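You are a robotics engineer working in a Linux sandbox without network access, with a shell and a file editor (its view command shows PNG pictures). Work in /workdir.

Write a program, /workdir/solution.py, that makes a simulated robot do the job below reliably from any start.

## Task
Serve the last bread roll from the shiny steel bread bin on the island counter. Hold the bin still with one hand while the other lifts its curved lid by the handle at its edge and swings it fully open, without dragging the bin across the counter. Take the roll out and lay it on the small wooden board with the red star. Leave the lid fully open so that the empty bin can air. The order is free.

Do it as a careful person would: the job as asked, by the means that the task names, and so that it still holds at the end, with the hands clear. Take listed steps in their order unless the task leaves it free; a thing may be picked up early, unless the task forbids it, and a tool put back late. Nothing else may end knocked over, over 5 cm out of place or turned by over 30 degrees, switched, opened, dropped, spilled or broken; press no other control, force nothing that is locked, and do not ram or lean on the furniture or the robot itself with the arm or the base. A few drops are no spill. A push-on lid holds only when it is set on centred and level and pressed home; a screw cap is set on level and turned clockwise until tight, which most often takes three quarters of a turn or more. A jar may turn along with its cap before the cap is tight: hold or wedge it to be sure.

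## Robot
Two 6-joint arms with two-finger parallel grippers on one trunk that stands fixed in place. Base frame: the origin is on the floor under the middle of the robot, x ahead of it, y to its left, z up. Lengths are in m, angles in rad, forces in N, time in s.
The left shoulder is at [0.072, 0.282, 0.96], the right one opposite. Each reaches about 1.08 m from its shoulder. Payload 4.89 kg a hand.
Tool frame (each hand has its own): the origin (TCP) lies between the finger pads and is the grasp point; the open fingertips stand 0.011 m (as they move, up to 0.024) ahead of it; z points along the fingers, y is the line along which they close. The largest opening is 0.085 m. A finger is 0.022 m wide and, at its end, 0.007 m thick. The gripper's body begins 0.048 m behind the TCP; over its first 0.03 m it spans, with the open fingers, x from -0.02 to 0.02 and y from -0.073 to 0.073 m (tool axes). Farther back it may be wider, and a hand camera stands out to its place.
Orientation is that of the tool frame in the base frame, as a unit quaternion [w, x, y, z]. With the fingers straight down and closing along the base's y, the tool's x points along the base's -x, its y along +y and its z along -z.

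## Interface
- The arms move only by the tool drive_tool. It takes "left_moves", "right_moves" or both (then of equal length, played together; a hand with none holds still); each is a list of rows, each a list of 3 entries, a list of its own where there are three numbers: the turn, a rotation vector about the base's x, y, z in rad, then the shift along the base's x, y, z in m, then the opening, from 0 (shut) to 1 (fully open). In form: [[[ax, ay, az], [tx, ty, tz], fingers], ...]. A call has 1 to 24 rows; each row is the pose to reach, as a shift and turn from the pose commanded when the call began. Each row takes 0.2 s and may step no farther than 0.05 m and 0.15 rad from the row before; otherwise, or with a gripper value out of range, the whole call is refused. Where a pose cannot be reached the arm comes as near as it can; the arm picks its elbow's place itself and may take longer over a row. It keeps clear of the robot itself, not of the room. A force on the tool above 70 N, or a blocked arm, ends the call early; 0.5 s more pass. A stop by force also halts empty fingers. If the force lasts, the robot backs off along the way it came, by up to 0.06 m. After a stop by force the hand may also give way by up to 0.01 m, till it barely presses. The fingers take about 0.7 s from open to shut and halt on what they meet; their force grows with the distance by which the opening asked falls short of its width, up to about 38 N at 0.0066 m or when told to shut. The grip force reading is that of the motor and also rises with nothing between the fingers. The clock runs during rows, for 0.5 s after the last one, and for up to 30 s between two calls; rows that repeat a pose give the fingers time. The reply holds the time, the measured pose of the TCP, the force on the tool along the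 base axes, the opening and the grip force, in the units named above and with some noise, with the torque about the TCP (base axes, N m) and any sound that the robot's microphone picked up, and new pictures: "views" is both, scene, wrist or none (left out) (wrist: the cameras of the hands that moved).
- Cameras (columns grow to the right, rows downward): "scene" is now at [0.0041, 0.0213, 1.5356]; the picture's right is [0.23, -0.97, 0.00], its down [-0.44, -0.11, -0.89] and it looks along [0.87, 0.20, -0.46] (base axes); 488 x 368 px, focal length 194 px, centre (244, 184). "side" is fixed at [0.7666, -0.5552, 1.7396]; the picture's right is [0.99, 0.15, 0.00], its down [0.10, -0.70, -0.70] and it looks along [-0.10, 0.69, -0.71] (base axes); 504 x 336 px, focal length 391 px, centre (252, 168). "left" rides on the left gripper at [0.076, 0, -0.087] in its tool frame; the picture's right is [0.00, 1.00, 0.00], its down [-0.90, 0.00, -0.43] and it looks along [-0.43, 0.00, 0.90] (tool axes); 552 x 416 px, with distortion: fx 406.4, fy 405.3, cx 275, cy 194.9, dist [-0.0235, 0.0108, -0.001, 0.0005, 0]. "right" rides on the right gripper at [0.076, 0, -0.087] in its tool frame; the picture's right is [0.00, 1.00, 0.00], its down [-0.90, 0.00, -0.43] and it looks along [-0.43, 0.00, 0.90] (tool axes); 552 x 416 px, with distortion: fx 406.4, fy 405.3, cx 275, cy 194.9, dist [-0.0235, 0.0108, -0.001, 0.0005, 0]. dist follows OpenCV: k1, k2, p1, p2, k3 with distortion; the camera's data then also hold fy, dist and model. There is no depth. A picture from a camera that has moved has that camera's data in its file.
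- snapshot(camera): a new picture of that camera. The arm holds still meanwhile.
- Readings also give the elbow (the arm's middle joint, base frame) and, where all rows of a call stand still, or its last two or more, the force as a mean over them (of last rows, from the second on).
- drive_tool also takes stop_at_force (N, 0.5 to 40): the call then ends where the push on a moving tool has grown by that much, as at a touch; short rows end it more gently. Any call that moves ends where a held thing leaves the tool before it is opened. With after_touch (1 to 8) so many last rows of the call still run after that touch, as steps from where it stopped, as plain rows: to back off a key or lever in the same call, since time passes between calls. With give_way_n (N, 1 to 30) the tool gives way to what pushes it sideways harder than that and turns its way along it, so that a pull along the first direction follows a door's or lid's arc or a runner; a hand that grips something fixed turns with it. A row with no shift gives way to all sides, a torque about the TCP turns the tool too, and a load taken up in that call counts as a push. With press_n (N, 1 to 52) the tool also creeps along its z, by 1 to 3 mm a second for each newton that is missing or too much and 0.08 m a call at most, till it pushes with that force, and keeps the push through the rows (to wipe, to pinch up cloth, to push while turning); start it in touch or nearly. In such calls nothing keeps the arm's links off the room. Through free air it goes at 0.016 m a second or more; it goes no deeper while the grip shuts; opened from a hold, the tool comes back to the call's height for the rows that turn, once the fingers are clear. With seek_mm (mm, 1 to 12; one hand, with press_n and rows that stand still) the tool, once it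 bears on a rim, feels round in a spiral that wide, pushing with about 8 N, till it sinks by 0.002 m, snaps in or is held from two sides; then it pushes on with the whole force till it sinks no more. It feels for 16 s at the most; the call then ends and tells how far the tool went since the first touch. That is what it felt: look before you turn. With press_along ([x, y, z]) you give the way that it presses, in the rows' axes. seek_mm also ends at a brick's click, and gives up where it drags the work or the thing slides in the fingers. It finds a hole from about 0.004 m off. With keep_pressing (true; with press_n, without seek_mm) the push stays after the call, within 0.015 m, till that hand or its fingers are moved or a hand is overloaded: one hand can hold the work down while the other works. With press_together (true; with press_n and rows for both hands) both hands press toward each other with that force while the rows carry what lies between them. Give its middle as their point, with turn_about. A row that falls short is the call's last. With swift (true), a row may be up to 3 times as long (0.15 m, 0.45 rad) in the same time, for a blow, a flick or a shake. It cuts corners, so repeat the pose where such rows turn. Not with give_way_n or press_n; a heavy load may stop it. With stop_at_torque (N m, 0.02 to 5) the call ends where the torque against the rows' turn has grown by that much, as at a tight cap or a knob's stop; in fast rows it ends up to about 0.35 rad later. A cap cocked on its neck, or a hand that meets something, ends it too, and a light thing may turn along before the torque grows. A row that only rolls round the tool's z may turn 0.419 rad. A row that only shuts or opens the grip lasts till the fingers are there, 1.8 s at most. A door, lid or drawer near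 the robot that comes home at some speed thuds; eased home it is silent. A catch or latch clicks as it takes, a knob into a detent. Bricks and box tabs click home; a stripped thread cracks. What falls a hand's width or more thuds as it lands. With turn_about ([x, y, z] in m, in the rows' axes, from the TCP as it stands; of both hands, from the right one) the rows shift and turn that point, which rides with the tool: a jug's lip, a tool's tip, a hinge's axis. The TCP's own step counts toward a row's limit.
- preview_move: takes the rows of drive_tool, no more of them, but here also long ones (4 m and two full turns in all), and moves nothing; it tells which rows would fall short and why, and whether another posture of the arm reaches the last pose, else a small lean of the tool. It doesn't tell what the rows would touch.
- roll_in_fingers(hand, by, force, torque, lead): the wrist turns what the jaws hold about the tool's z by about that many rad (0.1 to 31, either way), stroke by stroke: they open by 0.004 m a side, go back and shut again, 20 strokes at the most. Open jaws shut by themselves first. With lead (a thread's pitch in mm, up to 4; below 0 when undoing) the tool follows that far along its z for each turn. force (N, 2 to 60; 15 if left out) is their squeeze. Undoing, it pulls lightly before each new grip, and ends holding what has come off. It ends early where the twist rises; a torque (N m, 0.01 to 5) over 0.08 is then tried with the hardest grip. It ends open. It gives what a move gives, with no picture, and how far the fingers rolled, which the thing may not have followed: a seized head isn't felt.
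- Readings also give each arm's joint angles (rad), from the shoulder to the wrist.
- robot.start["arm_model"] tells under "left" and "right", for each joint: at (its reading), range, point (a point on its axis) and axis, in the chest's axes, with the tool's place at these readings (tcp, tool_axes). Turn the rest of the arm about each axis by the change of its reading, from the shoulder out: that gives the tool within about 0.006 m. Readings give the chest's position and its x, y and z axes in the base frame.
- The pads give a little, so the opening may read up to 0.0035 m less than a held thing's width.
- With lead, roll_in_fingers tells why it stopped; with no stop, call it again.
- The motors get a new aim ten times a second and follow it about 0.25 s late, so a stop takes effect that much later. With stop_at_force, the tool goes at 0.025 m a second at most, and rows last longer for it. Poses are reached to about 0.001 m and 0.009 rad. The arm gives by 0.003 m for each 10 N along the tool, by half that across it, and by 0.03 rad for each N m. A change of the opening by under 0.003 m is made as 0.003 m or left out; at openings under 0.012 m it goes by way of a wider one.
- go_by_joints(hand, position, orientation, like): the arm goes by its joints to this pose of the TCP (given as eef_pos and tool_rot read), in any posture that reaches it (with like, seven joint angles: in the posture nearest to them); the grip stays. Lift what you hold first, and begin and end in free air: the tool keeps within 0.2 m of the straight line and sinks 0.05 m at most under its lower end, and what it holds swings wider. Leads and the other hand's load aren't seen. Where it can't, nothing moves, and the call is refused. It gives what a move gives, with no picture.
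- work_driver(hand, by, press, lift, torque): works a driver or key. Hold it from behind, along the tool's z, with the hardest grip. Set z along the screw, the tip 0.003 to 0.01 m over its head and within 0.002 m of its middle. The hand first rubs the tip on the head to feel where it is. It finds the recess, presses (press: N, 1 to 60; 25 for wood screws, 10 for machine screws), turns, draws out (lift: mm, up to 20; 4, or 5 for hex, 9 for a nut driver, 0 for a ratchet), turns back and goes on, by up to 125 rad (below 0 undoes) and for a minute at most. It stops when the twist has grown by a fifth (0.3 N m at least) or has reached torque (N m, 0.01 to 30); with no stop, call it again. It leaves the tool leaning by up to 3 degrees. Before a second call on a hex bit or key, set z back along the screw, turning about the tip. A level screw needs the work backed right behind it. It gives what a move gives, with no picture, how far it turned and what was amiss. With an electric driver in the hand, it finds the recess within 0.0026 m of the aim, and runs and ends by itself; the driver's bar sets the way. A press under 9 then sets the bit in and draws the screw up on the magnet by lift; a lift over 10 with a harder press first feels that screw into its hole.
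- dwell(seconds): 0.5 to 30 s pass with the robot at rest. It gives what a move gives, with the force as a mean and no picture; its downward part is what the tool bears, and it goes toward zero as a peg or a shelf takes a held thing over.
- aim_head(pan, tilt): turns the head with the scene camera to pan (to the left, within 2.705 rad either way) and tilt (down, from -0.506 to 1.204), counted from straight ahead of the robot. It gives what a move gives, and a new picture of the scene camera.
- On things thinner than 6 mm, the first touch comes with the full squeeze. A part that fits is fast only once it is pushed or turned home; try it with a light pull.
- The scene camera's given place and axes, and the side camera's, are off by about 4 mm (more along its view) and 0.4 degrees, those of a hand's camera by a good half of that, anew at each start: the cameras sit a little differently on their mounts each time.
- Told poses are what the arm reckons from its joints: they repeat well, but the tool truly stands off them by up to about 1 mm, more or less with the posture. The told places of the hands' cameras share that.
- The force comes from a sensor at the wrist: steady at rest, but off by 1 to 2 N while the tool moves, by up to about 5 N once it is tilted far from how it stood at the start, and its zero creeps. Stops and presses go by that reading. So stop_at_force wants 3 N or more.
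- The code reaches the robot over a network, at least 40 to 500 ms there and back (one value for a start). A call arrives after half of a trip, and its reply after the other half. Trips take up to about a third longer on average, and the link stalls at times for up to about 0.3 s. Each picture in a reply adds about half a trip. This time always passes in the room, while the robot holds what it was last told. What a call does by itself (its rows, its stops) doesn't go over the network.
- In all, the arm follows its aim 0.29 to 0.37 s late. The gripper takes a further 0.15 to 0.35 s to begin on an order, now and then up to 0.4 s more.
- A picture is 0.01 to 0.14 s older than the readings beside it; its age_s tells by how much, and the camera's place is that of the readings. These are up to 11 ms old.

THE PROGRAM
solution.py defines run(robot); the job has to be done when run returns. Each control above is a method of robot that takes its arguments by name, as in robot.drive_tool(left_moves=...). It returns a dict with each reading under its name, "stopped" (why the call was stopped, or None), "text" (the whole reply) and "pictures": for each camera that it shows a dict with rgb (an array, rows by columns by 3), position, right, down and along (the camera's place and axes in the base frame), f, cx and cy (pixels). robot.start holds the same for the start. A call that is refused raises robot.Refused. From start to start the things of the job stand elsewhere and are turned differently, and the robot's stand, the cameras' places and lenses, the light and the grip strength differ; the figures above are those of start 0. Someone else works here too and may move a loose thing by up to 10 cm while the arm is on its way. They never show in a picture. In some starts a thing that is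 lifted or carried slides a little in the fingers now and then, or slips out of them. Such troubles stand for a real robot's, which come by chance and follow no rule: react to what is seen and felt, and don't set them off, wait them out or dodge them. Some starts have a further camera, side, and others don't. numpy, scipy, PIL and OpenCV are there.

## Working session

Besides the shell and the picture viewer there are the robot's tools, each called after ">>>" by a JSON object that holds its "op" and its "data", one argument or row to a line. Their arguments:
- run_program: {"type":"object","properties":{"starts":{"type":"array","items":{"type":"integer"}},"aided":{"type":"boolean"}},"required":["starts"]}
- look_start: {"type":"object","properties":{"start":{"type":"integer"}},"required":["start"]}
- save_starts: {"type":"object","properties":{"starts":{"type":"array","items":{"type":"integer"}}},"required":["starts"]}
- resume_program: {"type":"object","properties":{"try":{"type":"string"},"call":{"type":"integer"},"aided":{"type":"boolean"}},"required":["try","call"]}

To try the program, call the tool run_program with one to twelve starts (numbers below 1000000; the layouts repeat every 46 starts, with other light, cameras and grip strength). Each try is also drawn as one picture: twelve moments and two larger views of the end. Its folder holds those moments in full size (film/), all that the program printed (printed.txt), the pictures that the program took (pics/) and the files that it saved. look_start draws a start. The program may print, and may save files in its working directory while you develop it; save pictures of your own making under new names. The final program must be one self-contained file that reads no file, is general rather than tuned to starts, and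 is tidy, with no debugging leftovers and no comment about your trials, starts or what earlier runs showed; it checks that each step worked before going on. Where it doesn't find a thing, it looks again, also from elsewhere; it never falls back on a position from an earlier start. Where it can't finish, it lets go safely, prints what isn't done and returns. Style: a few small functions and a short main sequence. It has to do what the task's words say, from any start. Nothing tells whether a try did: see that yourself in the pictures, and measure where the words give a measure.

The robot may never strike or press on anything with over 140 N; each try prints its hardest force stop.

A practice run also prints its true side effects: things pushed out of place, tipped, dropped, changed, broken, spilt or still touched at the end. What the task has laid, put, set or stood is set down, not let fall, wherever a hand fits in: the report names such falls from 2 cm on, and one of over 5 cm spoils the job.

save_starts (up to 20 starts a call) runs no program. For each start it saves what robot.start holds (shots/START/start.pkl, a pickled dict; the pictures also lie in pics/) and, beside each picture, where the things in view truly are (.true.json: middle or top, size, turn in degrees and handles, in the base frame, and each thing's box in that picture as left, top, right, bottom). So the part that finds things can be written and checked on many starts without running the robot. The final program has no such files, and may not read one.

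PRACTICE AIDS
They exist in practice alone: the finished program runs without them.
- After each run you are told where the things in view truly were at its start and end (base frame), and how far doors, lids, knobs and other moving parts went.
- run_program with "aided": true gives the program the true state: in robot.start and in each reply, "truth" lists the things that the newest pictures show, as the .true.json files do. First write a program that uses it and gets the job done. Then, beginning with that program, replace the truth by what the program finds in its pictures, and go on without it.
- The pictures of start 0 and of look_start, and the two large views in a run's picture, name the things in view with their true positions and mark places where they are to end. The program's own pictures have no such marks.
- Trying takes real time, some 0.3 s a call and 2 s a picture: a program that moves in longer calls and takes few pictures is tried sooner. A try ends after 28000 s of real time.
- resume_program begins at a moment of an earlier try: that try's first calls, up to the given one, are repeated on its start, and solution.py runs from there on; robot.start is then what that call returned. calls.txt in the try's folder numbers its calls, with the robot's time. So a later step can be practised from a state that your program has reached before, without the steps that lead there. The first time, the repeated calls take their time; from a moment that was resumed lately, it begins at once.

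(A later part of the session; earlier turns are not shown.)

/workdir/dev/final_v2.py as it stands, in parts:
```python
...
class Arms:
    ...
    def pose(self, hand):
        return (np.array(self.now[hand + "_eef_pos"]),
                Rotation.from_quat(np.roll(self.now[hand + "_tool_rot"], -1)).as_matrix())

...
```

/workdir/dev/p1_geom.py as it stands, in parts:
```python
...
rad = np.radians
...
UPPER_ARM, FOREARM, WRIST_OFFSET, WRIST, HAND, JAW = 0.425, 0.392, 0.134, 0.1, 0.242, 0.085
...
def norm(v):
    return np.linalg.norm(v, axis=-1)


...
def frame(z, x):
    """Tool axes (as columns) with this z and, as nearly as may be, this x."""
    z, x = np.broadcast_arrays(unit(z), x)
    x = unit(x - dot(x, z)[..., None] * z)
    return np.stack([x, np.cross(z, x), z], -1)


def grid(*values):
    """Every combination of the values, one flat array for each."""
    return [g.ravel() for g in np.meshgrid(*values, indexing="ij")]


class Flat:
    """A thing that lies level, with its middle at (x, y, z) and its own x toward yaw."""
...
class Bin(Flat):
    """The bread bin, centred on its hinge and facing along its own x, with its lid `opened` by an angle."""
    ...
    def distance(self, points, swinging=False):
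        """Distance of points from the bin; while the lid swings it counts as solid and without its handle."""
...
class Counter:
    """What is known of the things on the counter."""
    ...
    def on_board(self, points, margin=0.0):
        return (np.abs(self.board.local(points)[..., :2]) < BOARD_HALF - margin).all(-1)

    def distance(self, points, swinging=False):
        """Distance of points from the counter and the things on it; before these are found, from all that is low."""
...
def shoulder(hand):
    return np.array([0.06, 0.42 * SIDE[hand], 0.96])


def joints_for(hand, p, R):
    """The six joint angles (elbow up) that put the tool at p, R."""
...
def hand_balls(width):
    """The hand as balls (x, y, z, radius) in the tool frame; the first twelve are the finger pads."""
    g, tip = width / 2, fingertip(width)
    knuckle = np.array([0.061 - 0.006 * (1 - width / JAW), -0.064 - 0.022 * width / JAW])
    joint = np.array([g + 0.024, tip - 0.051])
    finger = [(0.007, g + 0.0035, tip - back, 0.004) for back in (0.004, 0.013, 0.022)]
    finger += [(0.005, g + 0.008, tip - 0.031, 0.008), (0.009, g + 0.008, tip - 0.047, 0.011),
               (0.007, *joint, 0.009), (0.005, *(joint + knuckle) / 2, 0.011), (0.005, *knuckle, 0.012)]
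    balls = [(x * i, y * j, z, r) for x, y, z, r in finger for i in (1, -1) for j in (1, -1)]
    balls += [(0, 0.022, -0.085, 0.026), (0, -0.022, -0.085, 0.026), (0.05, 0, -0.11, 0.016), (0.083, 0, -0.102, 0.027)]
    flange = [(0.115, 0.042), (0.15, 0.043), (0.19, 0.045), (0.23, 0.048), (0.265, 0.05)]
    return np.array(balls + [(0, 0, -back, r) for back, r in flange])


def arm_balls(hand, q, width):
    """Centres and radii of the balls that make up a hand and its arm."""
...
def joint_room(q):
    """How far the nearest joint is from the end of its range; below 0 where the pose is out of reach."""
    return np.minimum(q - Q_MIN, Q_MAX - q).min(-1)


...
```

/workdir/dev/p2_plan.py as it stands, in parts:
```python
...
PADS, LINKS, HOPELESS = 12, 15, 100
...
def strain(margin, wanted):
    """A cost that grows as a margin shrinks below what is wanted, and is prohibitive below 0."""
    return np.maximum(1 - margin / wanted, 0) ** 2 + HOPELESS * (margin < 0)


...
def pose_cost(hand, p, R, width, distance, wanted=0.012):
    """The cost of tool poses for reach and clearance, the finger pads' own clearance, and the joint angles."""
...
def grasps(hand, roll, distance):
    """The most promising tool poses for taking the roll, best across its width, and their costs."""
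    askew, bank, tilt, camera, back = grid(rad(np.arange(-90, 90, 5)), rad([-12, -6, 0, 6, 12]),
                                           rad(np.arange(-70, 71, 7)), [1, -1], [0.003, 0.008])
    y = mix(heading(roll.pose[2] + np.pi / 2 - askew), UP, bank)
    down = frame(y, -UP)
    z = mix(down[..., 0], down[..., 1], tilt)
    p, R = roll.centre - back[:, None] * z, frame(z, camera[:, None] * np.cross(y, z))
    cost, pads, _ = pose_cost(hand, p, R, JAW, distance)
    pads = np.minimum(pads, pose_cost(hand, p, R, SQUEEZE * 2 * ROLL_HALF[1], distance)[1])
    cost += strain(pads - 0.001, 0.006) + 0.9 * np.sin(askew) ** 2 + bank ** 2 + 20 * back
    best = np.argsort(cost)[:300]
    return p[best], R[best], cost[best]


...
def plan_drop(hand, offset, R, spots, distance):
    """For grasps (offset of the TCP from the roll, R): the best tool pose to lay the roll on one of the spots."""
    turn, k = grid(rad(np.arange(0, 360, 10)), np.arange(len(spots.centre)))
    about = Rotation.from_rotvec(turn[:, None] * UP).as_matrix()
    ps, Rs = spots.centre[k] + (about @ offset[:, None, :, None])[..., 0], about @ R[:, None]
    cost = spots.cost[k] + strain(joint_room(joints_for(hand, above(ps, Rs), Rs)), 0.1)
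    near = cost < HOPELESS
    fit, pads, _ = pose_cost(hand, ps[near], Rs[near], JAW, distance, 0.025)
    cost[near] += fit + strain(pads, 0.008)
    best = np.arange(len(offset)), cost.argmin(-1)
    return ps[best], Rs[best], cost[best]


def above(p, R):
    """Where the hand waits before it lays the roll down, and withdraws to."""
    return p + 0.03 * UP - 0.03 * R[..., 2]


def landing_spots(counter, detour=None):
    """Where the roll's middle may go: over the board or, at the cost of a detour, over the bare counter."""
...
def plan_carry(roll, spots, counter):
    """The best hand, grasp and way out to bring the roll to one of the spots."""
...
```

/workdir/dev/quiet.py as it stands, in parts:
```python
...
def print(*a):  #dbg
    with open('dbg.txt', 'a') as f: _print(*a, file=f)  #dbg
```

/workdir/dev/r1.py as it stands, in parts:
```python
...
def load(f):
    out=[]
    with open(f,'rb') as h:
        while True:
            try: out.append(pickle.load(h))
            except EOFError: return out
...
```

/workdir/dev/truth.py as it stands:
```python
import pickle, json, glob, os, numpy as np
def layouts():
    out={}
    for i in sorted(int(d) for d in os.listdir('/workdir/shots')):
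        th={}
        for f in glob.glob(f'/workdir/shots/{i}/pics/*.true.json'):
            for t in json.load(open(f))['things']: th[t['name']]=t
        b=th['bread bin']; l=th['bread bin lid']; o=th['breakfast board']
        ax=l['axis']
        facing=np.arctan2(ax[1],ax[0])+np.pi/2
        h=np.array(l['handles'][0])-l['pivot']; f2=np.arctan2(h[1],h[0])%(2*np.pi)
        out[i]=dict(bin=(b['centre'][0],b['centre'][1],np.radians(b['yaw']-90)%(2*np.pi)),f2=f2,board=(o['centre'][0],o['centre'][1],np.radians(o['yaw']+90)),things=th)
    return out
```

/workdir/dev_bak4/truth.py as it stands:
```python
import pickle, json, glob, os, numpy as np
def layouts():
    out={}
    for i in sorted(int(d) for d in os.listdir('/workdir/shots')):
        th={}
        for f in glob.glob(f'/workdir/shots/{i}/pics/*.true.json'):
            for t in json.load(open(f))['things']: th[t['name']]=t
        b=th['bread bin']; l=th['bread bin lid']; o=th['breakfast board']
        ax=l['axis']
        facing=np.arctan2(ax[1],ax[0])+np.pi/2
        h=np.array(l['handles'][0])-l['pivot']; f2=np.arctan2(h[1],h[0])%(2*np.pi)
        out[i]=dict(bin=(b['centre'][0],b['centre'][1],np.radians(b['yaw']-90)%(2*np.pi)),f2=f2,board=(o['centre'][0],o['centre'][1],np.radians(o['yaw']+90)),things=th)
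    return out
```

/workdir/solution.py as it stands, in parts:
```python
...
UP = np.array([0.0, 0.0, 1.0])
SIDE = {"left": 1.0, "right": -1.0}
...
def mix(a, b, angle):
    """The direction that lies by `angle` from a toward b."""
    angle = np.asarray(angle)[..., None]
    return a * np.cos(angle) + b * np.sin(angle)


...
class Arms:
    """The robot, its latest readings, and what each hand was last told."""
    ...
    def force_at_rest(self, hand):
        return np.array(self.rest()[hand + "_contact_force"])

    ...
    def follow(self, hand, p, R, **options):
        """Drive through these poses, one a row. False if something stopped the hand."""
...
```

View /workdir/dev/v.png

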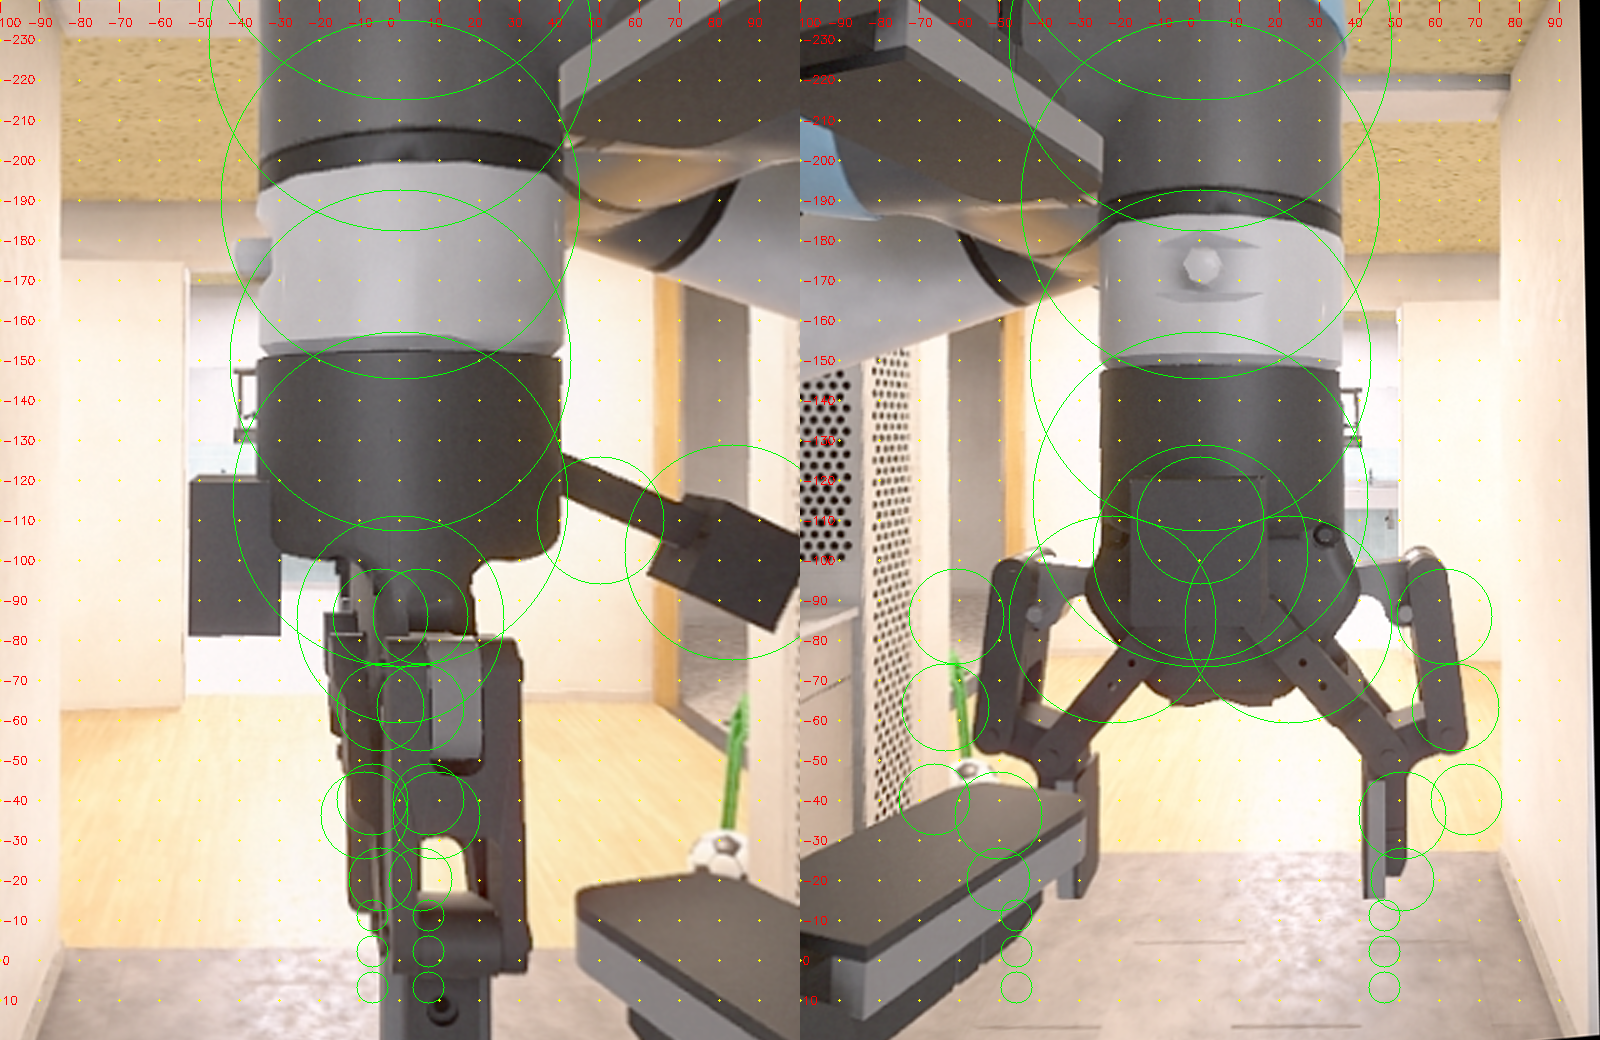

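```bash
cd /workdir/dev && ls -t *.py | head -24 | tr '\n' ' '; for f in c1.py c2.py r8.py; do echo "--- $f"; cat $f | cut -c1-220; done; python3 -c "
import pickle; r=pickle.load(open('rolls.pkl','rb')); print(type(r),len(r)); print(list(r.items())[:3] if isinstance(r,dict) else r[:3])"
```

```text
final_v2.py p6_job.py p5_find.py l2.py l4.py l3.py l1.py c2.py p4_view.py c1.py hook.py r4.py p3_motion.py r8.py r3.py r7.py p2_plan.py r6.py r5.py r2.py r1.py final_v1.py kinds.py p1_geom.py --- c1.py
import glob, cv2, numpy as np, re, os
rows=[]
for d in sorted(glob.glob('../runs/*_start*')):
    if not os.path.exists(d+'/pics/000_left.png'): continue
    for cam in ('left','right','scene','side'):
        f=sorted(glob.glob(d+f'/pics/*_{cam}.png'))
        if len(f)<2: continue
        t=np.log(cv2.imread(f[1])[::4,::4,::-1].astype(float)+15)
        rows.append((re.search(r'start(\d+)',d).group(1),cam,np.median(t[...,0]-t[...,2]),np.median(t[...,0]-t[...,1]),os.path.basename(d)))
rows=list({r[:2]:r for r in rows}.values())
for cams in (('left','right'),('scene',),('side',)):
    v=np.array([r[2:4] for r in rows if r[1] in cams]); print(cams,len(v),'warmth',np.percentile(v[:,0],[0,2,10,50,90,100]).round(2),'redness',np.percentile(v[:,1],[0,2,10,50,90,100]).round(2))
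for r in sorted([r for r in rows if r[1] in('left','right')],key=lambda r:r[3])[:14]: print(r[4],r[1],'%.2f %.2f'%r[2:4])
for f,(x,y) in (('108_right',(270,195)),('118_right',(232,272)),('135_left',None or (275,195))):
    im=cv2.imread(f'../runs/044_start2308/pics/{f}.png')[...,::-1].astype(float); t=np.log(im+15); p=t[y-15:y+15,x-15:x+15].reshape(-1,3)
    print(f,'roll',np.median(p[:,0]-p[:,2]).round(2),np.median(p[:,0]-p[:,1]).round(2),'picture',np.median(t[...,0]-t[...,2]).round(2),np.median(t[...,0]-t[...,1]).round(2))
--- c2.py
import sys, glob, os, re, copy
import p5_find, p4_view
from ov import *
from truth import layouts
p5_find.print=p4_view.print=lambda *a:None
LAY=layouts(); part=int(sys.argv[1])
runs=[os.path.basename(os.path.dirname(f)) for f in sorted(glob.glob('../runs/02[2-7]*/log.pkl'))][part::2][:12]
def old(v):
    v=copy.copy(v); v.warmth,v.redness=v.tone[...,0]-v.tone[...,2],v.tone[...,0]-v.tone[...,1]; return v
for run in runs:
    i=int(re.search(r'start(\d+)',run).group(1))%46; L=load(run)
    c=Counter(); c.bin=Bin(*LAY[i]['bin'],LID_TRAVEL); c.board=Flat(*LAY[i]['board'],BOARD_Z)
    looks=[e for e in L if e['tag']=='locate_roll']; sv=[e for e in L if e['tag']=='survey'][:2]; line=run
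    for gain in ((1,1,1),(0.85,1.03,1.12)):
        def view(e):
            e=dict(e); e['pic']=dict(e['pic'],rgb=np.clip(e['pic']['rgb']*np.array(gain),0,255).astype(np.uint8)); return vw(e)
        line+=' ||'
        for e in (looks[0],looks[-1]):
            v=view(e); res=[]
            for w in (old(v),v):
                r=find_roll([w],c,least=-1); res.append((r,roll_score([w],c,r.pose[None],0.0012)[0]))
            if gain[0]==1: e['ref']=res[0][0].centre
            line+=' roll %.2f>%.2f (%.0f>%.0f)'%(res[0][1],res[1][1],*[1000*norm(r.centre-e['ref']) for r,_ in res])
        vs=[view(e) for e in sv]; res=[find_board([f(v) for v in vs]) for f in (old,lambda v:v)]
        line+=' board '+'>'.join('%.0f'%(1000*norm(b.centre-c.board.centre)) if b else 'none' for b in res)
    print(line,flush=True)
--- r8.py
import p2_plan
from p2_plan import *
from truth import layouts
np.set_printoptions(precision=2,suppress=True,linewidth=200)
new=p2_plan.clearances; old=lambda b,d: d(b[0])-b[1]
for i,L in layouts().items():
    c=Counter(); c.bin=Bin(*L['bin'],0.0); c.board=Flat(*L['board'],BOARD_Z)
    b=L['things'].get('fruit bowl'); c.bowl=b and Flat(*b['centre'][:2],0,BOWL_Z)
    out=[]
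    for f in (old,new):
        p2_plan.clearances=f; out.append(plan_opening(c))
    a,b=out
    if a.holder!=b.holder or not np.allclose(a.hold+a.swing,b.hold+b.swing):
        print(i,'old %.2f'%a.cost,a.holder,np.degrees(a.hold[1:5]).round(),np.degrees(a.swing[:3]).round(),a.swing[3],'| new %.2f'%b.cost,b.holder,np.degrees(b.hold[1:5]).round(),np.degrees(b.swing[:3]).round(),b.swing[3
<class 'dict'> 38
[(1, [array([ 0.7838,  0.2458, -0.1484]), array([ 0.7858,  0.2436, -0.208 ])]), (17, [array([0.8728, 0.2322, 0.496 ]), array([0.8738, 0.2322, 0.5032]), array([0.874 , 0.2318, 3.6448]), array([0.873 , 0.2328, 3.6768])]), (0, [array([0.8834, 0.2708, 1.4224]), array([0.8816, 0.27  , 1.4428])])]
```

```bash
cd /workdir/dev && rm -rf ../dev_bak5 && mkdir ../dev_bak5 && cp p?_*.py ../dev_bak5/ && for f in r4.py r3.py r7.py r6.py; do echo "--- $f"; cat $f | cut -c1-240; done
```

```text
--- r4.py
import pickle, sys, time, builtins, io
import p3_motion
from p3_motion import *
p3_motion.print=lambda *a:None
p3_motion.pickle=type('P',(),{'dump':staticmethod(lambda *a:None)})
p3_motion.open=lambda *a: io.BytesIO()
part=int(sys.argv[1]); seeds=int(sys.argv[2]); res=[]
for j in pickle.load(open(f'jobs{part}.pkl','rb')):
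  for seed in range(seeds):
    a=Arms.__new__(Arms); h=j['hand']; o=OTHER[h]; a.chance=np.random.default_rng(seed)
    a.now={'t':0,h+'_joint angles':np.insert(j['start'],2,0),o+'_joint angles':np.insert(j['oq'],2,0)}; a.width={h:j['width'],o:j['ow']}
    t=time.process_time(); way=a.route(h,j['goal'],j['c'].distance); t=time.process_time()-t
    if way is None: res.append((j['layout'],j['tag'],None,None,None,t,0)); continue
    ps,Rs=links(h,way)[:2]
    turns=Rotation.from_matrix(Rs[1:]@np.swapaxes(Rs[:-1],1,2)).magnitude()
    rows=np.r_[0,np.cumsum(np.maximum(norm(np.diff(ps,axis=0))/0.035,turns/0.095)+1e-6)]
    marks=np.linspace(0,rows[-1],int(rows[-1])+2); qr=np.stack([np.interp(marks,rows,q) for q in way.T],-1)
    s=np.linspace(0,len(qr)-1,8*(len(qr)-1)+1); q=np.stack([np.interp(s,np.arange(len(qr)),c) for c in qr.T],-1)
    b=arm_balls(h,q,j['width']); g=clearances(b,j['c'].distance).min(-1); ga=arm_gap(b,a.balls(o))
    res.append((j['layout'],j['tag'],g.min(),min(g[0],g[-1]),ga.min(),t,len(qr)))
    if t<0.15: break
pickle.dump(res,open(f'res{part}.pkl','wb'))
--- r3.py
# corpus of route problems
import pickle, glob, re, sys, builtins
import p2_plan
from p2_plan import *
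from truth import layouts
p2_plan.print=lambda *a:None
LOOK={"left": ((0.56, 0.3, 1.45), 0.2), "right": ((0.56, -0.2, 1.45), -0.02)}
home={h: joints_for(h,*camera_pose(np.array(e),np.array([0.85,y,HINGE_Z]),[-1,0,0])) for h,(e,y) in LOOK.items()}
part=int(sys.argv[1]); rng=np.random.default_rng(part); jobs=[]
for i,L in layouts().items():
    if i%2!=part: continue
    def world(opened):
        c=Counter(); c.bin=Bin(*L['bin'],opened); c.board=Flat(*L['board'],BOARD_Z)
        b=L['things'].get('fruit bowl'); c.bowl=b and Flat(*b['centre'][:2],0,BOWL_Z)
        sp=np.stack(grid(np.arange(0.62,0.8,0.06),np.arange(-0.2,0.3,0.06),[COUNTER_Z]),-1)
        sp=sp[(c.distance(sp+0.09*UP)>0.07)&~c.on_board(sp,-0.05)]
        c.bare=sp[np.argsort(np.maximum(*(norm(sp-shoulder(h)) for h in SIDE)))][:6]
        return c
    def add(tag,c,hand,a,b,w,oq=None,ow=JAW):
        jobs.append(dict(layout=i,tag=tag,c=c,hand=hand,start=a,goal=b,width=w,oq=home[OTHER[hand]] if oq is None else oq,ow=ow))
    c=world(0); _,ho,op,hold,swing=plan_opening(c)
    (p,R),(bp,bR)=hold_pose(c.bin,*hold),swing_pose(c.bin,*swing,0.0)
    qb=joints_for(op,bp-0.09*bR[:,2],bR); qh=joints_for(ho,p+0.06*UP,R)
    add('to bar',c,op,home[op],qb,0.026); add('to hold',c,ho,home[ho],qh,0.0,qb,0.026)
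    c=world(LID_TRAVEL); bp,bR=swing_pose(c.bin,*swing,LID_TRAVEL); qb=joints_for(op,bp-0.05*bR[:,2],bR); q={op:qb,ho:qh}
    add('back1',c,'left',q['left'],home['left'],JAW,q['right'],0.02); add('back2',c,'right',q['right'],home['right'],JAW)
    line='%2d open %.2f |'%(i,_)
    for n in range(3):
        xy=c.bin.centre+(-0.07+rng.normal()*0.002)*c.bin.axis+(0.024+rng.normal()*0.002)*c.bin.front
        roll=Flat(xy[0],xy[1],c.bin.pose[2]+rad(88+rng.normal()*4),BIN_FLOOR_Z+ROLL_RISE)
        for leg in range(3):
            detour=2 if c.bin.holds(roll.centre) else 50
            looks={h:plan_look(h,roll.centre,c,home[h]) for h in SIDE}; lh=min(looks,key=lambda h:looks[h][0]); ql=joints_for(lh,*looks[lh][1:])
            add('look',c,lh,home[lh],ql,JAW)
            plan=plan_carry(roll,landing_spots(c),c)
            if plan.cost>detour: plan=plan_carry(roll,landing_spots(c,detour),c)
            if plan.cost>=HOPELESS: line+=' HOPELESS'; break
            h=plan.hand; q3=joints_for(h,plan.path[3],plan.R)
            add('to roll',c,h,ql if h==lh else home[h],q3,JAW)
            off=plan.path[0]-roll.centre
            (p,),(R,),(cost,)=plan_drop(h,off[None],plan.R[None],landing_spots(c,detour),c.distance)
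            qa=joints_for(h,above(p,R),R)
            add('carry',c,h,q3,qa,0.048); add('leave',c,h,qa,home[h],JAW)
            b=arm_balls(h,joints_for(h,p,R),JAW); g=c.distance(b[0])-b[1]
            turn=R@plan.R.T; centre=p-turn@off
            line+=' %s %.1f/%.1f g%2.0f/%2.0f q3=%.2f'%(h[0],plan.cost,cost,1000*g[12:-15].min(),1000*g[-15:].min(),joints_for(h,p,R)[2])
            if c.on_board(centre): break
            roll=Flat(centre[0],centre[1],roll.pose[2]+np.arctan2(turn[1,0],turn[0,0]),COUNTER_Z+ROLL_RISE); line+=' >>'
        line+=' |'
    print(line,flush=True)
pickle.dump(jobs,open(f'jobs{part}.pkl','wb')); print(len(jobs))
--- r7.py
# roll poses inside the bin, as seen in logged runs, per layout
import glob, re, pickle, numpy as np
from truth import layouts
from p1_geom import *
L=layouts(); out={}
for f in sorted(glob.glob('../runs/*/dbg.txt')):
    i=int(re.search(r'start(\d+)',f).group(1))%46; t=open(f).read()
    m=re.search(r'   roll \[([^\]]*)\][^\n]*\n   carry',t)
    if m:
        v=np.array(m.group(1).split(),float); b=Bin(*L[i]['bin'])
        if b.holds(np.r_[v[:2],0.98]): out.setdefault(i,[]).append(v)
for i in sorted(out):
    b=Bin(*L[i]['bin']); print(i,[ (b.local(np.r_[v[:2],0.98])[:2].round(3).tolist(), int(np.degrees(v[2]-b.pose[2])%180)) for v in out[i][-3:]])
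pickle.dump(out,open('rolls.pkl','wb'))
--- r6.py
from r1 import *
for d in sys.argv[1:]:
    drives=load(d+'/drives.pkl'); b=Bin(0.825,0.195,rad(147),LID_TRAVEL)
    first=[k for k,x in enumerate(drives) if 'leant' in x['after']['text']][0]
    for x in drives[first-1:first+6]:
        a=x['after']; q=np.delete(a['left_joint angles'],2)
        c,r=arm_balls('left',q,0.054); g=b.distance(c)-r
        p,R,elbow,end,inward,w=links('left',q)
        print('t',a['t'],'q',q,'tcp',np.array(a['left_eef_pos']),'elbow told',np.array(a['left_elbow']),'model',elbow)
        print('    gaps',g[-15:], 'end',b.local(end),'elbow',b.local(elbow),'inward',inward@b.axes)
    print(x['aim']['left'][0], [ (y['aim']['left'][0]+y['kw']['left_moves'][-1][1]) for y in drives[first-1:first+3]])
```

```bash
cd /workdir/dev && python3 - <<'E'
s=open('p1_geom.py').read()
s=s.replace('''    flange = [(0.115, 0.042)''','''    balls += [(-0.048, y, -back, 0.009) for y in (0.01, -0.01) for back in (0.089, 0.102, 0.115)]  # The cable box.
    flange = [(0.115, 0.042)''')
open('p1_geom.py','w').write(s)
s=open('p2_plan.py').read()
s=s.replace('''    cost = spots.cost[k] + strain(joint_room(joints_for(hand, above(ps, Rs), Rs)), 0.1)
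    near = cost < HOPELESS
    fit, pads, _ = pose_cost(hand, ps[near], Rs[near], JAW, distance, 0.025)
    cost[near] += fit + strain(pads, 0.008)
''','''    cost = spots.cost[k] + HOPELESS * (joint_room(joints_for(hand, above(ps, Rs), Rs)) < 0)
    near = cost < HOPELESS
    down_and_up = np.stack([ps[near], above(ps[near], Rs[near])])
    fit, pads, _ = pose_cost(hand, down_and_up, np.stack([Rs[near]] * 2), JAW, distance, 0.025)
    cost[near] += (fit + strain(pads, 0.008)).max(0)
''')
open('p2_plan.py','w').write(s)
E
cat > g1.py <<'E'
# carry plans of the old and the new code on all layouts, judged with the new hand model
import sys, pickle, time, importlib.util, types
import p2_plan as N
from truth import layouts
import numpy as np
O=types.ModuleType('O'); exec(open('final_v2.py').read(),O.__dict__)
N.print=lambda *a:None
part=int(sys.argv[1]); mods=[{'O':O,'N':N}[k] for k in sys.argv[2]]; rng=np.random.default_rng(part); rolls=pickle.load(open('rolls.pkl','rb'))
for i,L in layouts().items():
    if i%2!=part: continue
    line='%2d'%i
    for M in mods:
        c=M.Counter(); c.bin=M.Bin(*L['bin'],M.LID_TRAVEL); c.board=M.Flat(*L['board'],M.BOARD_Z)
        b=L['things'].get('fruit bowl'); c.bowl=b and M.Flat(*b['centre'][:2],0,M.BOWL_Z)
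        sp=np.stack(M.grid(np.arange(0.62,0.8,0.06),np.arange(-0.2,0.3,0.06),[M.COUNTER_Z]),-1)
        sp=sp[(c.distance(sp+0.09*M.UP)>0.07)&~c.on_board(sp,-0.05)]
        c.bare=sp[np.argsort(np.maximum(*(M.norm(sp-M.shoulder(h)) for h in M.SIDE)))][:6]
        xy=c.bin.centre-0.07*c.bin.axis+0.024*c.bin.front
        roll=M.Flat(xy[0],xy[1],c.bin.pose[2]+M.rad(88),M.BIN_FLOOR_Z+M.ROLL_RISE)
        t=time.process_time(); plan=M.plan_carry(roll,M.landing_spots(c),c)
        if plan.cost>2: plan=M.plan_carry(roll,M.landing_spots(c,2),c)
        t=time.process_time()-t; h=plan.hand
        def gap(p,R):
            b=N.arm_balls(h,N.joints_for(h,p,R),N.JAW); g=c.distance(b[0])-b[1]; return 1000*g[...,12:-15].min(),1000*g[...,-15:].min()
        way=np.concatenate([np.linspace(plan.path[k],plan.path[k+1],9) for k in range(3)])
        off=plan.path[0]-roll.centre
        (p,),(R,),(cost,)=M.plan_drop(h,off[None],plan.R[None],M.landing_spots(c,2),c.distance)
        askew=np.degrees(np.arcsin(min(1,abs(plan.R[:,1]@roll.axes[:,0]))))
        line+=' | %s %4.1f/%3.1f tilt %2.0f askew %2.0f box%+.1f hand %3.0f link %3.0f drop %2.0f/%2.0f above %2.0f/%2.0f %s %2.0fs'%(h[0],plan.cost,cost,np.degrees(np.arccos(-plan.R[2,2])),askew,-plan.R[:,0]@c.bin.front,*gap(way,np.broadcast_to(plan.R,(27,3,3))),*gap(p,R),*gap(M.above(p,R),R),'   ' if c.on_board(p-R@plan.R.T@off) else 'via',t)
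    print(line,flush=True)
E
export OMP_NUM_THREADS=1; time (python3 g1.py 0 ON > a.txt 2>&1 & python3 g1.py 1 ON > b.txt 2>&1; wait); cat a.txt b.txt | sort -n
```

```text
 0 | l  0.7/0.0 tilt 35 askew 45 box-0.6 hand   5 link  83 drop 31/58 above 28/72      4s | l  1.1/0.3 tilt 56 askew 45 box+0.4 hand  10 link  46 drop 25/38 above 62/62      5s
 1 | l  1.0/0.0 tilt 28 askew 60 box-0.8 hand  -2 link  71 drop 35/68 above 92/67      4s | l  1.2/0.0 tilt 35 askew 75 box-0.8 hand  10 link  50 drop 33/58 above 88/79      6s
 2 | l  1.1/0.4 tilt 42 askew 30 box-0.4 hand   7 link  72 drop 17/35 above 16/56      4s | l  1.5/0.4 tilt 42 askew 30 box-0.4 hand   7 link  72 drop 17/35 above 16/56      4s
 3 | l  0.7/0.0 tilt 35 askew 45 box-0.6 hand   5 link 102 drop 33/48 above 28/87      4s | l  0.9/0.1 tilt 56 askew 45 box+0.4 hand  10 link  36 drop 25/42 above 71/65      5s
 4 | l  0.7/0.0 tilt 35 askew 45 box-0.6 hand   5 link  60 drop 33/98 above 88/112      4s | l  1.2/0.0 tilt 42 askew 75 box-0.7 hand  12 link 111 drop 30/68 above 83/87      6s
 5 | r  0.7/0.0 tilt 35 askew 45 box-0.6 hand   5 link  56 drop 33/61 above 70/64      4s | r  0.9/0.0 tilt 56 askew 45 box+0.4 hand  10 link  61 drop 25/46 above 59/86      4s
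 6 | l  0.8/0.0 tilt 42 askew 30 box-0.4 hand   7 link  52 drop 30/54 above 57/65      4s | l  0.9/0.0 tilt 56 askew 45 box+0.4 hand  10 link  49 drop 25/43 above 68/56      5s
 7 | l  0.7/0.0 tilt 35 askew 45 box-0.6 hand   5 link  77 drop 31/76 above 34/89      4s | l  0.9/0.0 tilt 56 askew 45 box+0.4 hand  10 link  51 drop 25/43 above 71/64      5s
 8 | l  0.7/0.0 tilt 35 askew 45 box-0.6 hand   5 link 101 drop 33/50 above 87/63      4s | l  1.0/0.1 tilt 56 askew 30 box+0.2 hand  12 link  34 drop 19/49 above 66/64      5s
 9 | l  0.8/0.0 tilt 42 askew 30 box-0.4 hand   7 link  71 drop 30/51 above 83/63      4s | l  1.0/0.1 tilt 56 askew 30 box+0.2 hand  12 link  34 drop 19/41 above 66/66      5s
10 | r  1.0/0.0 tilt 56 askew 70 box+0.5 hand   6 link  39 drop 25/50 above 71/100      4s | r  1.2/0.0 tilt 42 askew 75 box-0.7 hand  12 link  42 drop 31/107 above 83/112      5s
11 | l  0.7/0.0 tilt 35 askew 45 box-0.6 hand   5 link  76 drop 33/90 above 88/92      4s | l  0.9/0.0 tilt 56 askew 45 box+0.4 hand  10 link  53 drop 25/45 above 61/94      6s
12 | l  0.7/0.0 tilt 35 askew 45 box-0.6 hand   5 link  36 drop 33/52 above 79/81      4s | l  1.2/0.0 tilt 56 askew 50 box+0.4 hand   7 link  29 drop 25/45 above 62/74      6s
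13 | r  0.9/0.0 tilt 56 askew 60 box+0.5 hand   6 link  44 drop 25/52 above 71/101      4s | r  1.2/0.0 tilt 42 askew 75 box-0.7 hand  12 link  64 drop 31/116 above 83/122      6s
14 | l  1.4/0.6 tilt 35 askew 50 box-0.6 hand   6 link  71 drop 33/36 above 88/47      4s | l  1.7/0.5 tilt 42 askew 75 box-0.7 hand  12 link 110 drop 31/36 above 83/49      5s
15 | l  0.7/0.0 tilt 35 askew 45 box-0.6 hand   5 link  89 drop 33/55 above 88/85      4s | l  1.1/0.0 tilt 42 askew 30 box-0.4 hand   7 link  49 drop 31/58 above 83/91      6s
16 | l  0.7/0.0 tilt 35 askew 45 box-0.6 hand   5 link  76 drop 30/46 above 46/48      4s | l  0.9/0.0 tilt 56 askew 45 box+0.4 hand  10 link  52 drop 25/51 above 43/68      6s
17 | l  2.7/2.0 tilt 35 askew 45 box-0.6 hand   5 link  59 drop 33/110 above 84/143 via  9s | l  3.2/2.0 tilt 35 askew 75 box-0.8 hand  11 link 110 drop 33/113 above 50/145 via 14s
18 | l  0.9/0.1 tilt 35 askew 45 box-0.6 hand   5 link  40 drop 33/44 above 88/53      4s | l  1.3/0.1 tilt 35 askew 75 box-0.8 hand  11 link  94 drop 33/44 above 88/53      6s
19 | l  1.2/0.2 tilt 56 askew 70 box+0.5 hand   6 link  37 drop 25/37 above 71/53      4s | l  1.4/0.2 tilt 42 askew 70 box-0.7 hand  10 link  93 drop 31/38 above 77/51      5s
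20 | l  0.8/0.1 tilt 35 askew 45 box-0.6 hand   5 link 105 drop 33/41 above 88/50      4s | l  1.0/0.1 tilt 56 askew 30 box+0.2 hand  12 link  32 drop 19/40 above 66/57      5s
21 | r  0.7/0.0 tilt 35 askew 45 box-0.6 hand   5 link  38 drop 33/88 above 88/95      4s | r  0.9/0.0 tilt 56 askew 45 box+0.4 hand  10 link  37 drop 25/48 above 71/96      5s
22 | l  1.3/0.5 tilt 56 askew 30 box+0.2 hand  12 link  36 drop 19/33 above 66/47      4s | l  1.3/0.5 tilt 56 askew 30 box+0.2 hand  12 link  36 drop 19/33 above 66/47      5s
23 | l  0.7/0.0 tilt 35 askew 45 box-0.6 hand   5 link  69 drop 33/73 above 39/85      4s | l  0.9/0.0 tilt 56 askew 45 box+0.4 hand  10 link  49 drop 25/43 above 71/67      5s
24 | l  0.7/0.0 tilt 35 askew 45 box-0.6 hand   5 link 107 drop 33/83 above 88/90      4s | l  1.0/0.1 tilt 56 askew 30 box+0.2 hand  12 link  36 drop 19/47 above 66/93      6s
25 | l  2.7/2.0 tilt 35 askew 45 box-0.6 hand   5 link  49 drop 33/109 above 88/144 via  9s | l  3.2/2.0 tilt 35 askew 75 box-0.8 hand  11 link  93 drop 33/117 above 71/145 via 13s
26 | l  2.8/2.0 tilt 35 askew 45 box-0.6 hand   5 link  33 drop 33/110 above 70/145 via  9s | l  3.2/2.0 tilt 35 askew 75 box-0.8 hand  11 link  94 drop 33/100 above 41/138 via 13s
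27 | l  0.7/0.0 tilt 35 askew 45 box-0.6 hand   5 link  35 drop 33/45 above 88/56      3s | l  1.2/0.0 tilt 42 askew 75 box-0.7 hand  12 link  41 drop 31/50 above 83/64      5s
28 | r  0.8/0.0 tilt 56 askew 50 box+0.4 hand   7 link  46 drop 25/48 above 71/82      3s | r  0.9/0.0 tilt 56 askew 45 box+0.4 hand  10 link  41 drop 25/56 above 71/78      4s
29 | l  2.7/2.0 tilt 35 askew 45 box-0.6 hand   5 link  64 drop 33/112 above 88/142 via  9s | l  3.2/2.0 tilt 35 askew 75 box-0.8 hand  11 link 107 drop 33/111 above 88/145 via 12s
30 | l  0.7/0.0 tilt 35 askew 45 box-0.6 hand   5 link  49 drop 33/69 above 53/79      4s | r  0.9/0.0 tilt 56 askew 45 box+0.4 hand  10 link  36 drop 25/47 above 71/96      5s
31 | l  0.8/0.1 tilt 35 askew 45 box-0.6 hand   5 link  49 drop 32/48 above 59/61      3s | l  1.3/0.1 tilt 42 askew 75 box-0.7 hand  12 link  71 drop 29/40 above 54/58      3s
32 | l  0.8/0.1 tilt 35 askew 45 box-0.6 hand   5 link  97 drop 32/47 above 27/72      4s | l  1.3/0.2 tilt 42 askew 30 box-0.4 hand   7 link  77 drop 31/40 above 30/78      5s
33 | l  0.7/0.0 tilt 35 askew 45 box-0.6 hand   5 link  96 drop 33/52 above 88/54      3s | l  0.9/0.0 tilt 56 askew 45 box+0.4 hand  10 link  38 drop 25/46 above 71/81      4s
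34 | l  0.7/0.0 tilt 35 askew 45 box-0.6 hand   5 link  98 drop 33/51 above 88/69      4s | l  1.1/0.0 tilt 42 askew 30 box-0.4 hand   7 link  70 drop 28/55 above 82/71      4s
35 | r  0.7/0.0 tilt 35 askew 45 box-0.6 hand   5 link  44 drop 33/122 above 88/131      3s | r  1.1/0.0 tilt 42 askew 30 box-0.4 hand   7 link  35 drop 31/119 above 83/127      5s
36 | l  0.7/0.0 tilt 35 askew 45 box-0.6 hand   5 link 101 drop 33/61 above 23/89      3s | l  1.0/0.0 tilt 56 askew 40 box+0.4 hand   7 link  35 drop 25/46 above 71/59      3s
37 | l  0.7/0.0 tilt 35 askew 45 box-0.6 hand   5 link  82 drop 33/89 above 88/92      3s | l  0.9/0.0 tilt 56 askew 45 box+0.4 hand  10 link  47 drop 25/44 above 71/93      4s
38 | l  2.7/2.0 tilt 35 askew 45 box-0.6 hand   5 link 101 drop 33/125 above 88/137 via  6s | l  3.2/2.1 tilt 42 askew 30 box-0.4 hand   7 link  58 drop 20/79 above 64/131 via 10s
39 | l  0.8/0.1 tilt 42 askew 30 box-0.4 hand   7 link  52 drop 23/42 above 49/54      3s | l  1.0/0.1 tilt 56 askew 45 box+0.4 hand  10 link  49 drop 23/39 above 48/61      4s
40 | l  0.7/0.0 tilt 35 askew 45 box-0.6 hand   5 link  65 drop 30/69 above 30/82      3s | r  1.1/0.0 tilt 42 askew 30 box-0.4 hand   7 link  36 drop 31/104 above 83/113      4s
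41 | l  0.8/0.1 tilt 35 askew 45 box-0.6 hand   5 link 106 drop 33/49 above 88/61      3s | l  1.1/0.3 tilt 56 askew 30 box+0.2 hand  12 link  39 drop 19/38 above 66/55      5s
42 | l  2.7/2.0 tilt 35 askew 45 box-0.6 hand   5 link  39 drop 33/109 above 77/144 via  7s | l  3.2/2.0 tilt 56 askew 50 box+0.4 hand   7 link  33 drop 25/45 above 30/91 via 12s
43 | l  2.7/2.0 tilt 35 askew 45 box-0.6 hand   5 link 104 drop 33/129 above 88/136 via  8s | l  3.2/2.1 tilt 56 askew 30 box+0.2 hand  12 link  29 drop 19/42 above 23/92 via 11s
44 | l  0.7/0.0 tilt 35 askew 45 box-0.6 hand   5 link  83 drop 31/90 above 36/101      4s | l  0.9/0.0 tilt 56 askew 45 box+0.4 hand  10 link  46 drop 25/54 above 71/71      5s
45 | l  0.8/0.1 tilt 35 askew 45 box-0.6 hand   5 link 105 drop 33/46 above 88/44      4s | l  1.1/0.2 tilt 56 askew 30 box+0.2 hand  12 link  33 drop 19/38 above 66/55      5s
real	4m12.375s
user	6m54.159s
sys	1m2.268s
```

```bash
cd /workdir/dev && cat > /tmp/k5.py <<'E'
import sys; sys.path.insert(0,'/workdir/dev')
from p2_plan import *
R=np.array([[-0.924,0.1487,0.3527],[0.1395,0.9889,-0.0514],[-0.3564,0.0016,-0.9343]]); goal=np.array([0.8184,0.2222,0.981])-0.005*R[:,2]
b=Bin(0.816,0.149,2.7402,rad(82))
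for d,f in (([-0.0061,0.0005,0.0075],0),([-0.0043,0.0007,0.0048],0.6),([-0.0026,0.0009,0.003],2.8),([-0.0004,0.0008,0.0008],3)):
    c,r=arm_balls('left',joints_for('left',goal+d,R),JAW); g=b.distance(c)-r; print('force',f,'gap %.4f'%g[12:].min(),12+g[12:].argmin())
E
python3 /tmp/k5.py; python3 - <<'E'
s=open('/workdir/dev/p2_plan.py').read()
s=s.replace('''    askew, bank, tilt, camera, back = grid(rad(np.arange(-90, 90, 5)), rad([-12, -6, 0, 6, 12]),
                                           rad(np.arange(-70, 71, 7)), [1, -1], [0.003, 0.008])
''','''    askew, bank, tilt, camera, back, short = grid(rad(np.arange(-90, 90, 5)), rad([-12, -6, 0, 6, 12]),
                                                  rad(np.arange(-70, 71, 7)), [1, -1], [0.003, 0.008], [0, 0.006])
''')
s=s.replace('''    p, R = roll.centre - back[:, None] * z, frame(z, camera[:, None] * np.cross(y, z))
''','''    p = roll.centre - back[:, None] * z - (short * np.sign(tilt))[:, None] * down[..., 1]
    R = frame(z, camera[:, None] * np.cross(y, z))
''')
s=s.replace("+ bank ** 2 + 20 * back\n","+ bank ** 2 + 20 * (back + short)\n")
open('/workdir/dev/p2_plan.py','w').write(s)
s=open('/workdir/dev/g1.py').read()
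s=s.replace("""        askew=np""","""        line+=' off %.0f/%.0f bank %2.0f'%(1000*M.norm(off[:2]),1000*off[2],np.degrees(abs(plan.R[2,1])))
        askew=np""")
open('/workdir/dev/g1.py','w').write(s)
E
export OMP_NUM_THREADS=1; time (python3 g1.py 0 N > a.txt 2>&1 & python3 g1.py 1 N > b.txt 2>&1; wait); cat a.txt b.txt | sort -n
```

```text
force 0 gap -0.0054 39
force 0.6 gap -0.0080 40
force 2.8 gap -0.0099 40
force 3 gap -0.0108 40
 0 off 13/4 bank  0 | l  1.0/0.2 tilt 56 askew 40 box+0.4 hand  11 link  54 drop 25/42 above 71/57      6s
 1 off 11/7 bank  0 | l  1.2/0.0 tilt 35 askew 65 box-0.8 hand  14 link  57 drop 33/56 above 88/80      7s
 2 off 11/6 bank  0 | l  1.4/0.3 tilt 42 askew 30 box-0.4 hand   7 link  76 drop 17/39 above 16/59      5s
 3 off 13/4 bank  0 | l  0.8/0.0 tilt 56 askew 40 box+0.4 hand  11 link  41 drop 25/47 above 71/60      6s
 4 off 11/7 bank  0 | l  1.1/0.0 tilt 35 askew 55 box-0.7 hand  11 link  80 drop 33/84 above 88/112      6s
 5 off 13/4 bank  0 | r  0.9/0.0 tilt 56 askew 40 box+0.4 hand  11 link  54 drop 25/45 above 71/93      5s
 6 off 7/4 bank  0 | l  0.9/0.0 tilt 56 askew 45 box+0.4 hand  10 link  49 drop 25/43 above 68/56      5s
 7 off 7/4 bank  0 | l  0.9/0.0 tilt 56 askew 45 box+0.4 hand  10 link  51 drop 25/43 above 71/64      5s
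 8 off 13/4 bank  0 | l  1.0/0.0 tilt 56 askew 35 box+0.3 hand   8 link  34 drop 25/49 above 71/66      5s
 9 off 13/4 bank  0 | l  1.0/0.0 tilt 56 askew 40 box+0.4 hand  11 link  31 drop 25/47 above 71/63      5s
10 off 5/6 bank  0 | r  1.2/0.0 tilt 42 askew 75 box-0.7 hand  12 link  42 drop 31/107 above 83/112      5s
11 off 7/4 bank  0 | l  0.9/0.0 tilt 56 askew 45 box+0.4 hand  10 link  53 drop 25/45 above 61/94      6s
12 off 11/7 bank  0 | l  1.1/0.0 tilt 35 askew 55 box-0.7 hand  11 link  57 drop 33/56 above 82/82      6s
13 off 11/7 bank  0 | r  1.2/0.0 tilt 35 askew 65 box-0.8 hand  14 link  46 drop 33/110 above 88/113      7s
14 off 11/7 bank  0 | l  1.5/0.4 tilt 35 askew 60 box-0.7 hand  12 link  91 drop 33/40 above 88/51      6s
15 off 5/6 bank  0 | l  1.1/0.0 tilt 42 askew 30 box-0.4 hand   7 link  49 drop 31/58 above 83/91      6s
16 off 7/4 bank  0 | l  0.9/0.0 tilt 56 askew 45 box+0.4 hand  10 link  52 drop 25/51 above 43/68      6s
17 off 11/7 bank  0 | l  3.1/2.0 tilt 35 askew 55 box-0.7 hand  11 link  79 drop 33/109 above 74/145 via 15s
18 off 11/7 bank  0 | l  1.2/0.1 tilt 35 askew 55 box-0.7 hand  11 link  61 drop 33/46 above 88/55      6s
19 off 12/5 bank  0 | l  1.2/0.0 tilt 49 askew 65 box+0.6 hand  11 link  68 drop 28/48 above 73/64      6s
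20 off 7/4 bank  6 | l  1.0/0.1 tilt 56 askew 30 box+0.2 hand  12 link  32 drop 19/40 above 66/57      6s
21 off 13/4 bank  0 | r  0.8/0.0 tilt 56 askew 40 box+0.4 hand  11 link  43 drop 25/56 above 71/105      5s
22 off 13/4 bank  0 | l  1.2/0.3 tilt 56 askew 40 box+0.4 hand  11 link  33 drop 25/43 above 71/62      6s
23 off 7/4 bank  0 | l  0.9/0.0 tilt 56 askew 45 box+0.4 hand  10 link  49 drop 25/43 above 71/67      6s
24 off 13/4 bank  0 | l  0.9/0.0 tilt 56 askew 40 box+0.4 hand  11 link  33 drop 25/55 above 71/90      7s
25 off 11/7 bank  0 | l  3.1/2.0 tilt 35 askew 55 box-0.7 hand  11 link  70 drop 33/109 above 88/145 via 14s
26 off 11/7 bank  0 | l  3.1/2.0 tilt 35 askew 55 box-0.7 hand  11 link  54 drop 33/113 above 61/146 via 14s
27 off 11/7 bank  0 | l  1.1/0.0 tilt 35 askew 55 box-0.7 hand  11 link  56 drop 33/48 above 88/60      6s
28 off 13/4 bank  0 | r  0.8/0.0 tilt 56 askew 40 box+0.4 hand  11 link  37 drop 25/49 above 71/83      5s
29 off 11/7 bank  0 | l  3.1/2.0 tilt 35 askew 55 box-0.7 hand  11 link  85 drop 33/110 above 88/144 via 14s
30 off 13/4 bank  0 | r  0.8/0.0 tilt 56 askew 40 box+0.4 hand  11 link  39 drop 25/49 above 71/98      6s
31 off 11/7 bank  0 | l  1.2/0.1 tilt 35 askew 55 box-0.7 hand  11 link  70 drop 33/52 above 63/64      5s
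32 off 11/7 bank  0 | l  1.2/0.1 tilt 35 askew 55 box-0.7 hand  11 link 102 drop 33/48 above 37/73      6s
33 off 13/4 bank  0 | l  0.8/0.0 tilt 56 askew 40 box+0.4 hand  11 link  44 drop 25/53 above 71/77      6s
34 off 13/4 bank  0 | l  1.1/0.1 tilt 56 askew 35 box+0.3 hand   8 link  35 drop 25/40 above 71/55      6s
35 off 5/6 bank  0 | r  1.1/0.0 tilt 42 askew 30 box-0.4 hand   7 link  35 drop 31/119 above 83/127      6s
36 off 13/4 bank  0 | l  0.8/0.0 tilt 56 askew 40 box+0.4 hand  11 link  35 drop 25/47 above 71/60      5s
37 off 7/4 bank  0 | l  0.9/0.0 tilt 56 askew 45 box+0.4 hand  10 link  47 drop 25/44 above 71/93      7s
38 off 11/7 bank  0 | l  3.1/2.0 tilt 35 askew 55 box-0.7 hand  11 link 119 drop 33/118 above 88/141 via 14s
39 off 7/4 bank  0 | l  1.0/0.1 tilt 56 askew 45 box+0.4 hand  10 link  49 drop 23/39 above 48/61      5s
40 off 5/6 bank  0 | r  1.1/0.0 tilt 42 askew 30 box-0.4 hand   7 link  36 drop 31/104 above 83/113      5s
41 off 13/4 bank  0 | l  1.1/0.3 tilt 56 askew 40 box+0.4 hand  11 link  34 drop 25/36 above 71/52      6s
42 off 11/7 bank  0 | l  3.1/2.0 tilt 35 askew 55 box-0.7 hand  11 link  60 drop 33/111 above 68/146 via 13s
43 off 13/4 bank  0 | l  2.5/1.2 tilt 56 askew 30 box+0.3 hand   5 link  28 drop 25/27 above 74/40     13s
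44 off 13/4 bank  0 | l  0.9/0.0 tilt 56 askew 40 box+0.4 hand  11 link  54 drop 25/47 above 71/78      5s
45 off 7/4 bank  6 | l  1.1/0.2 tilt 56 askew 30 box+0.2 hand  12 link  33 drop 19/38 above 66/55      6s
real	2m50.511s
user	4m37.740s
sys	0m43.776s
```

```bash
cd /workdir/dev && cp final_v2.py ../solution.py && cat >> ../solution.py <<'E'


def run(robot):
    arms = Arms.__new__(Arms)
    arms.robot, arms.now, arms.width = robot, robot.start, {"left": JAW, "right": JAW}
    arms.aim = {hand: arms.pose(hand) for hand in SIDE}
    b = Bin(0.816, 0.149, 2.7402, rad(82))
    arms.line("left", arms.aim["left"][0] + 0.06 * UP + 0.05 * b.front, step=0.01)
    edge = b.at(b.opened, 0.122, 0.06)
    for yaw, depth in ((0, 0.072), (0, 0.088), (0, 0.10), (0, 0.114), (30, 0.10), (-30, 0.10)):
        front = mix(b.front, b.axis, rad(yaw))
        R = frame(-mix(UP, front, rad(22)), front)
        at = lambda x: edge + x * R[:, 0] + depth * R[:, 2]
        if (yaw, depth) == (0, 0.072):
            arms.line("left", at(0.075) + 0.04 * UP, R, step=0.01)
        arms.line("left", at(0.07), R, step=0.005)
        free, log = arms.force_at_rest("left"), []
        for x in np.arange(0.062, 0.02, -0.0012):
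            arms.follow("left", np.array([at(x)] * 3), np.array([R] * 3))
            p, Rm = arms.pose("left")
            push = (np.array(arms.now["left_contact_force"]) - free) @ R[:, 0]
            c, r = arm_balls("left", joints_for("left", p, Rm), JAW)
            log.append("%.1f:%.1f" % (1000 * (edge - p) @ -Rm[:, 0], push))
            if push > 1.5:
                break
        print(yaw, depth, log[-4:], "pose", p.round(4).tolist(), Rm.round(4).tolist())
        arms.line("left", at(0.07), step=0.005)
E
```

```text
(no output)
```

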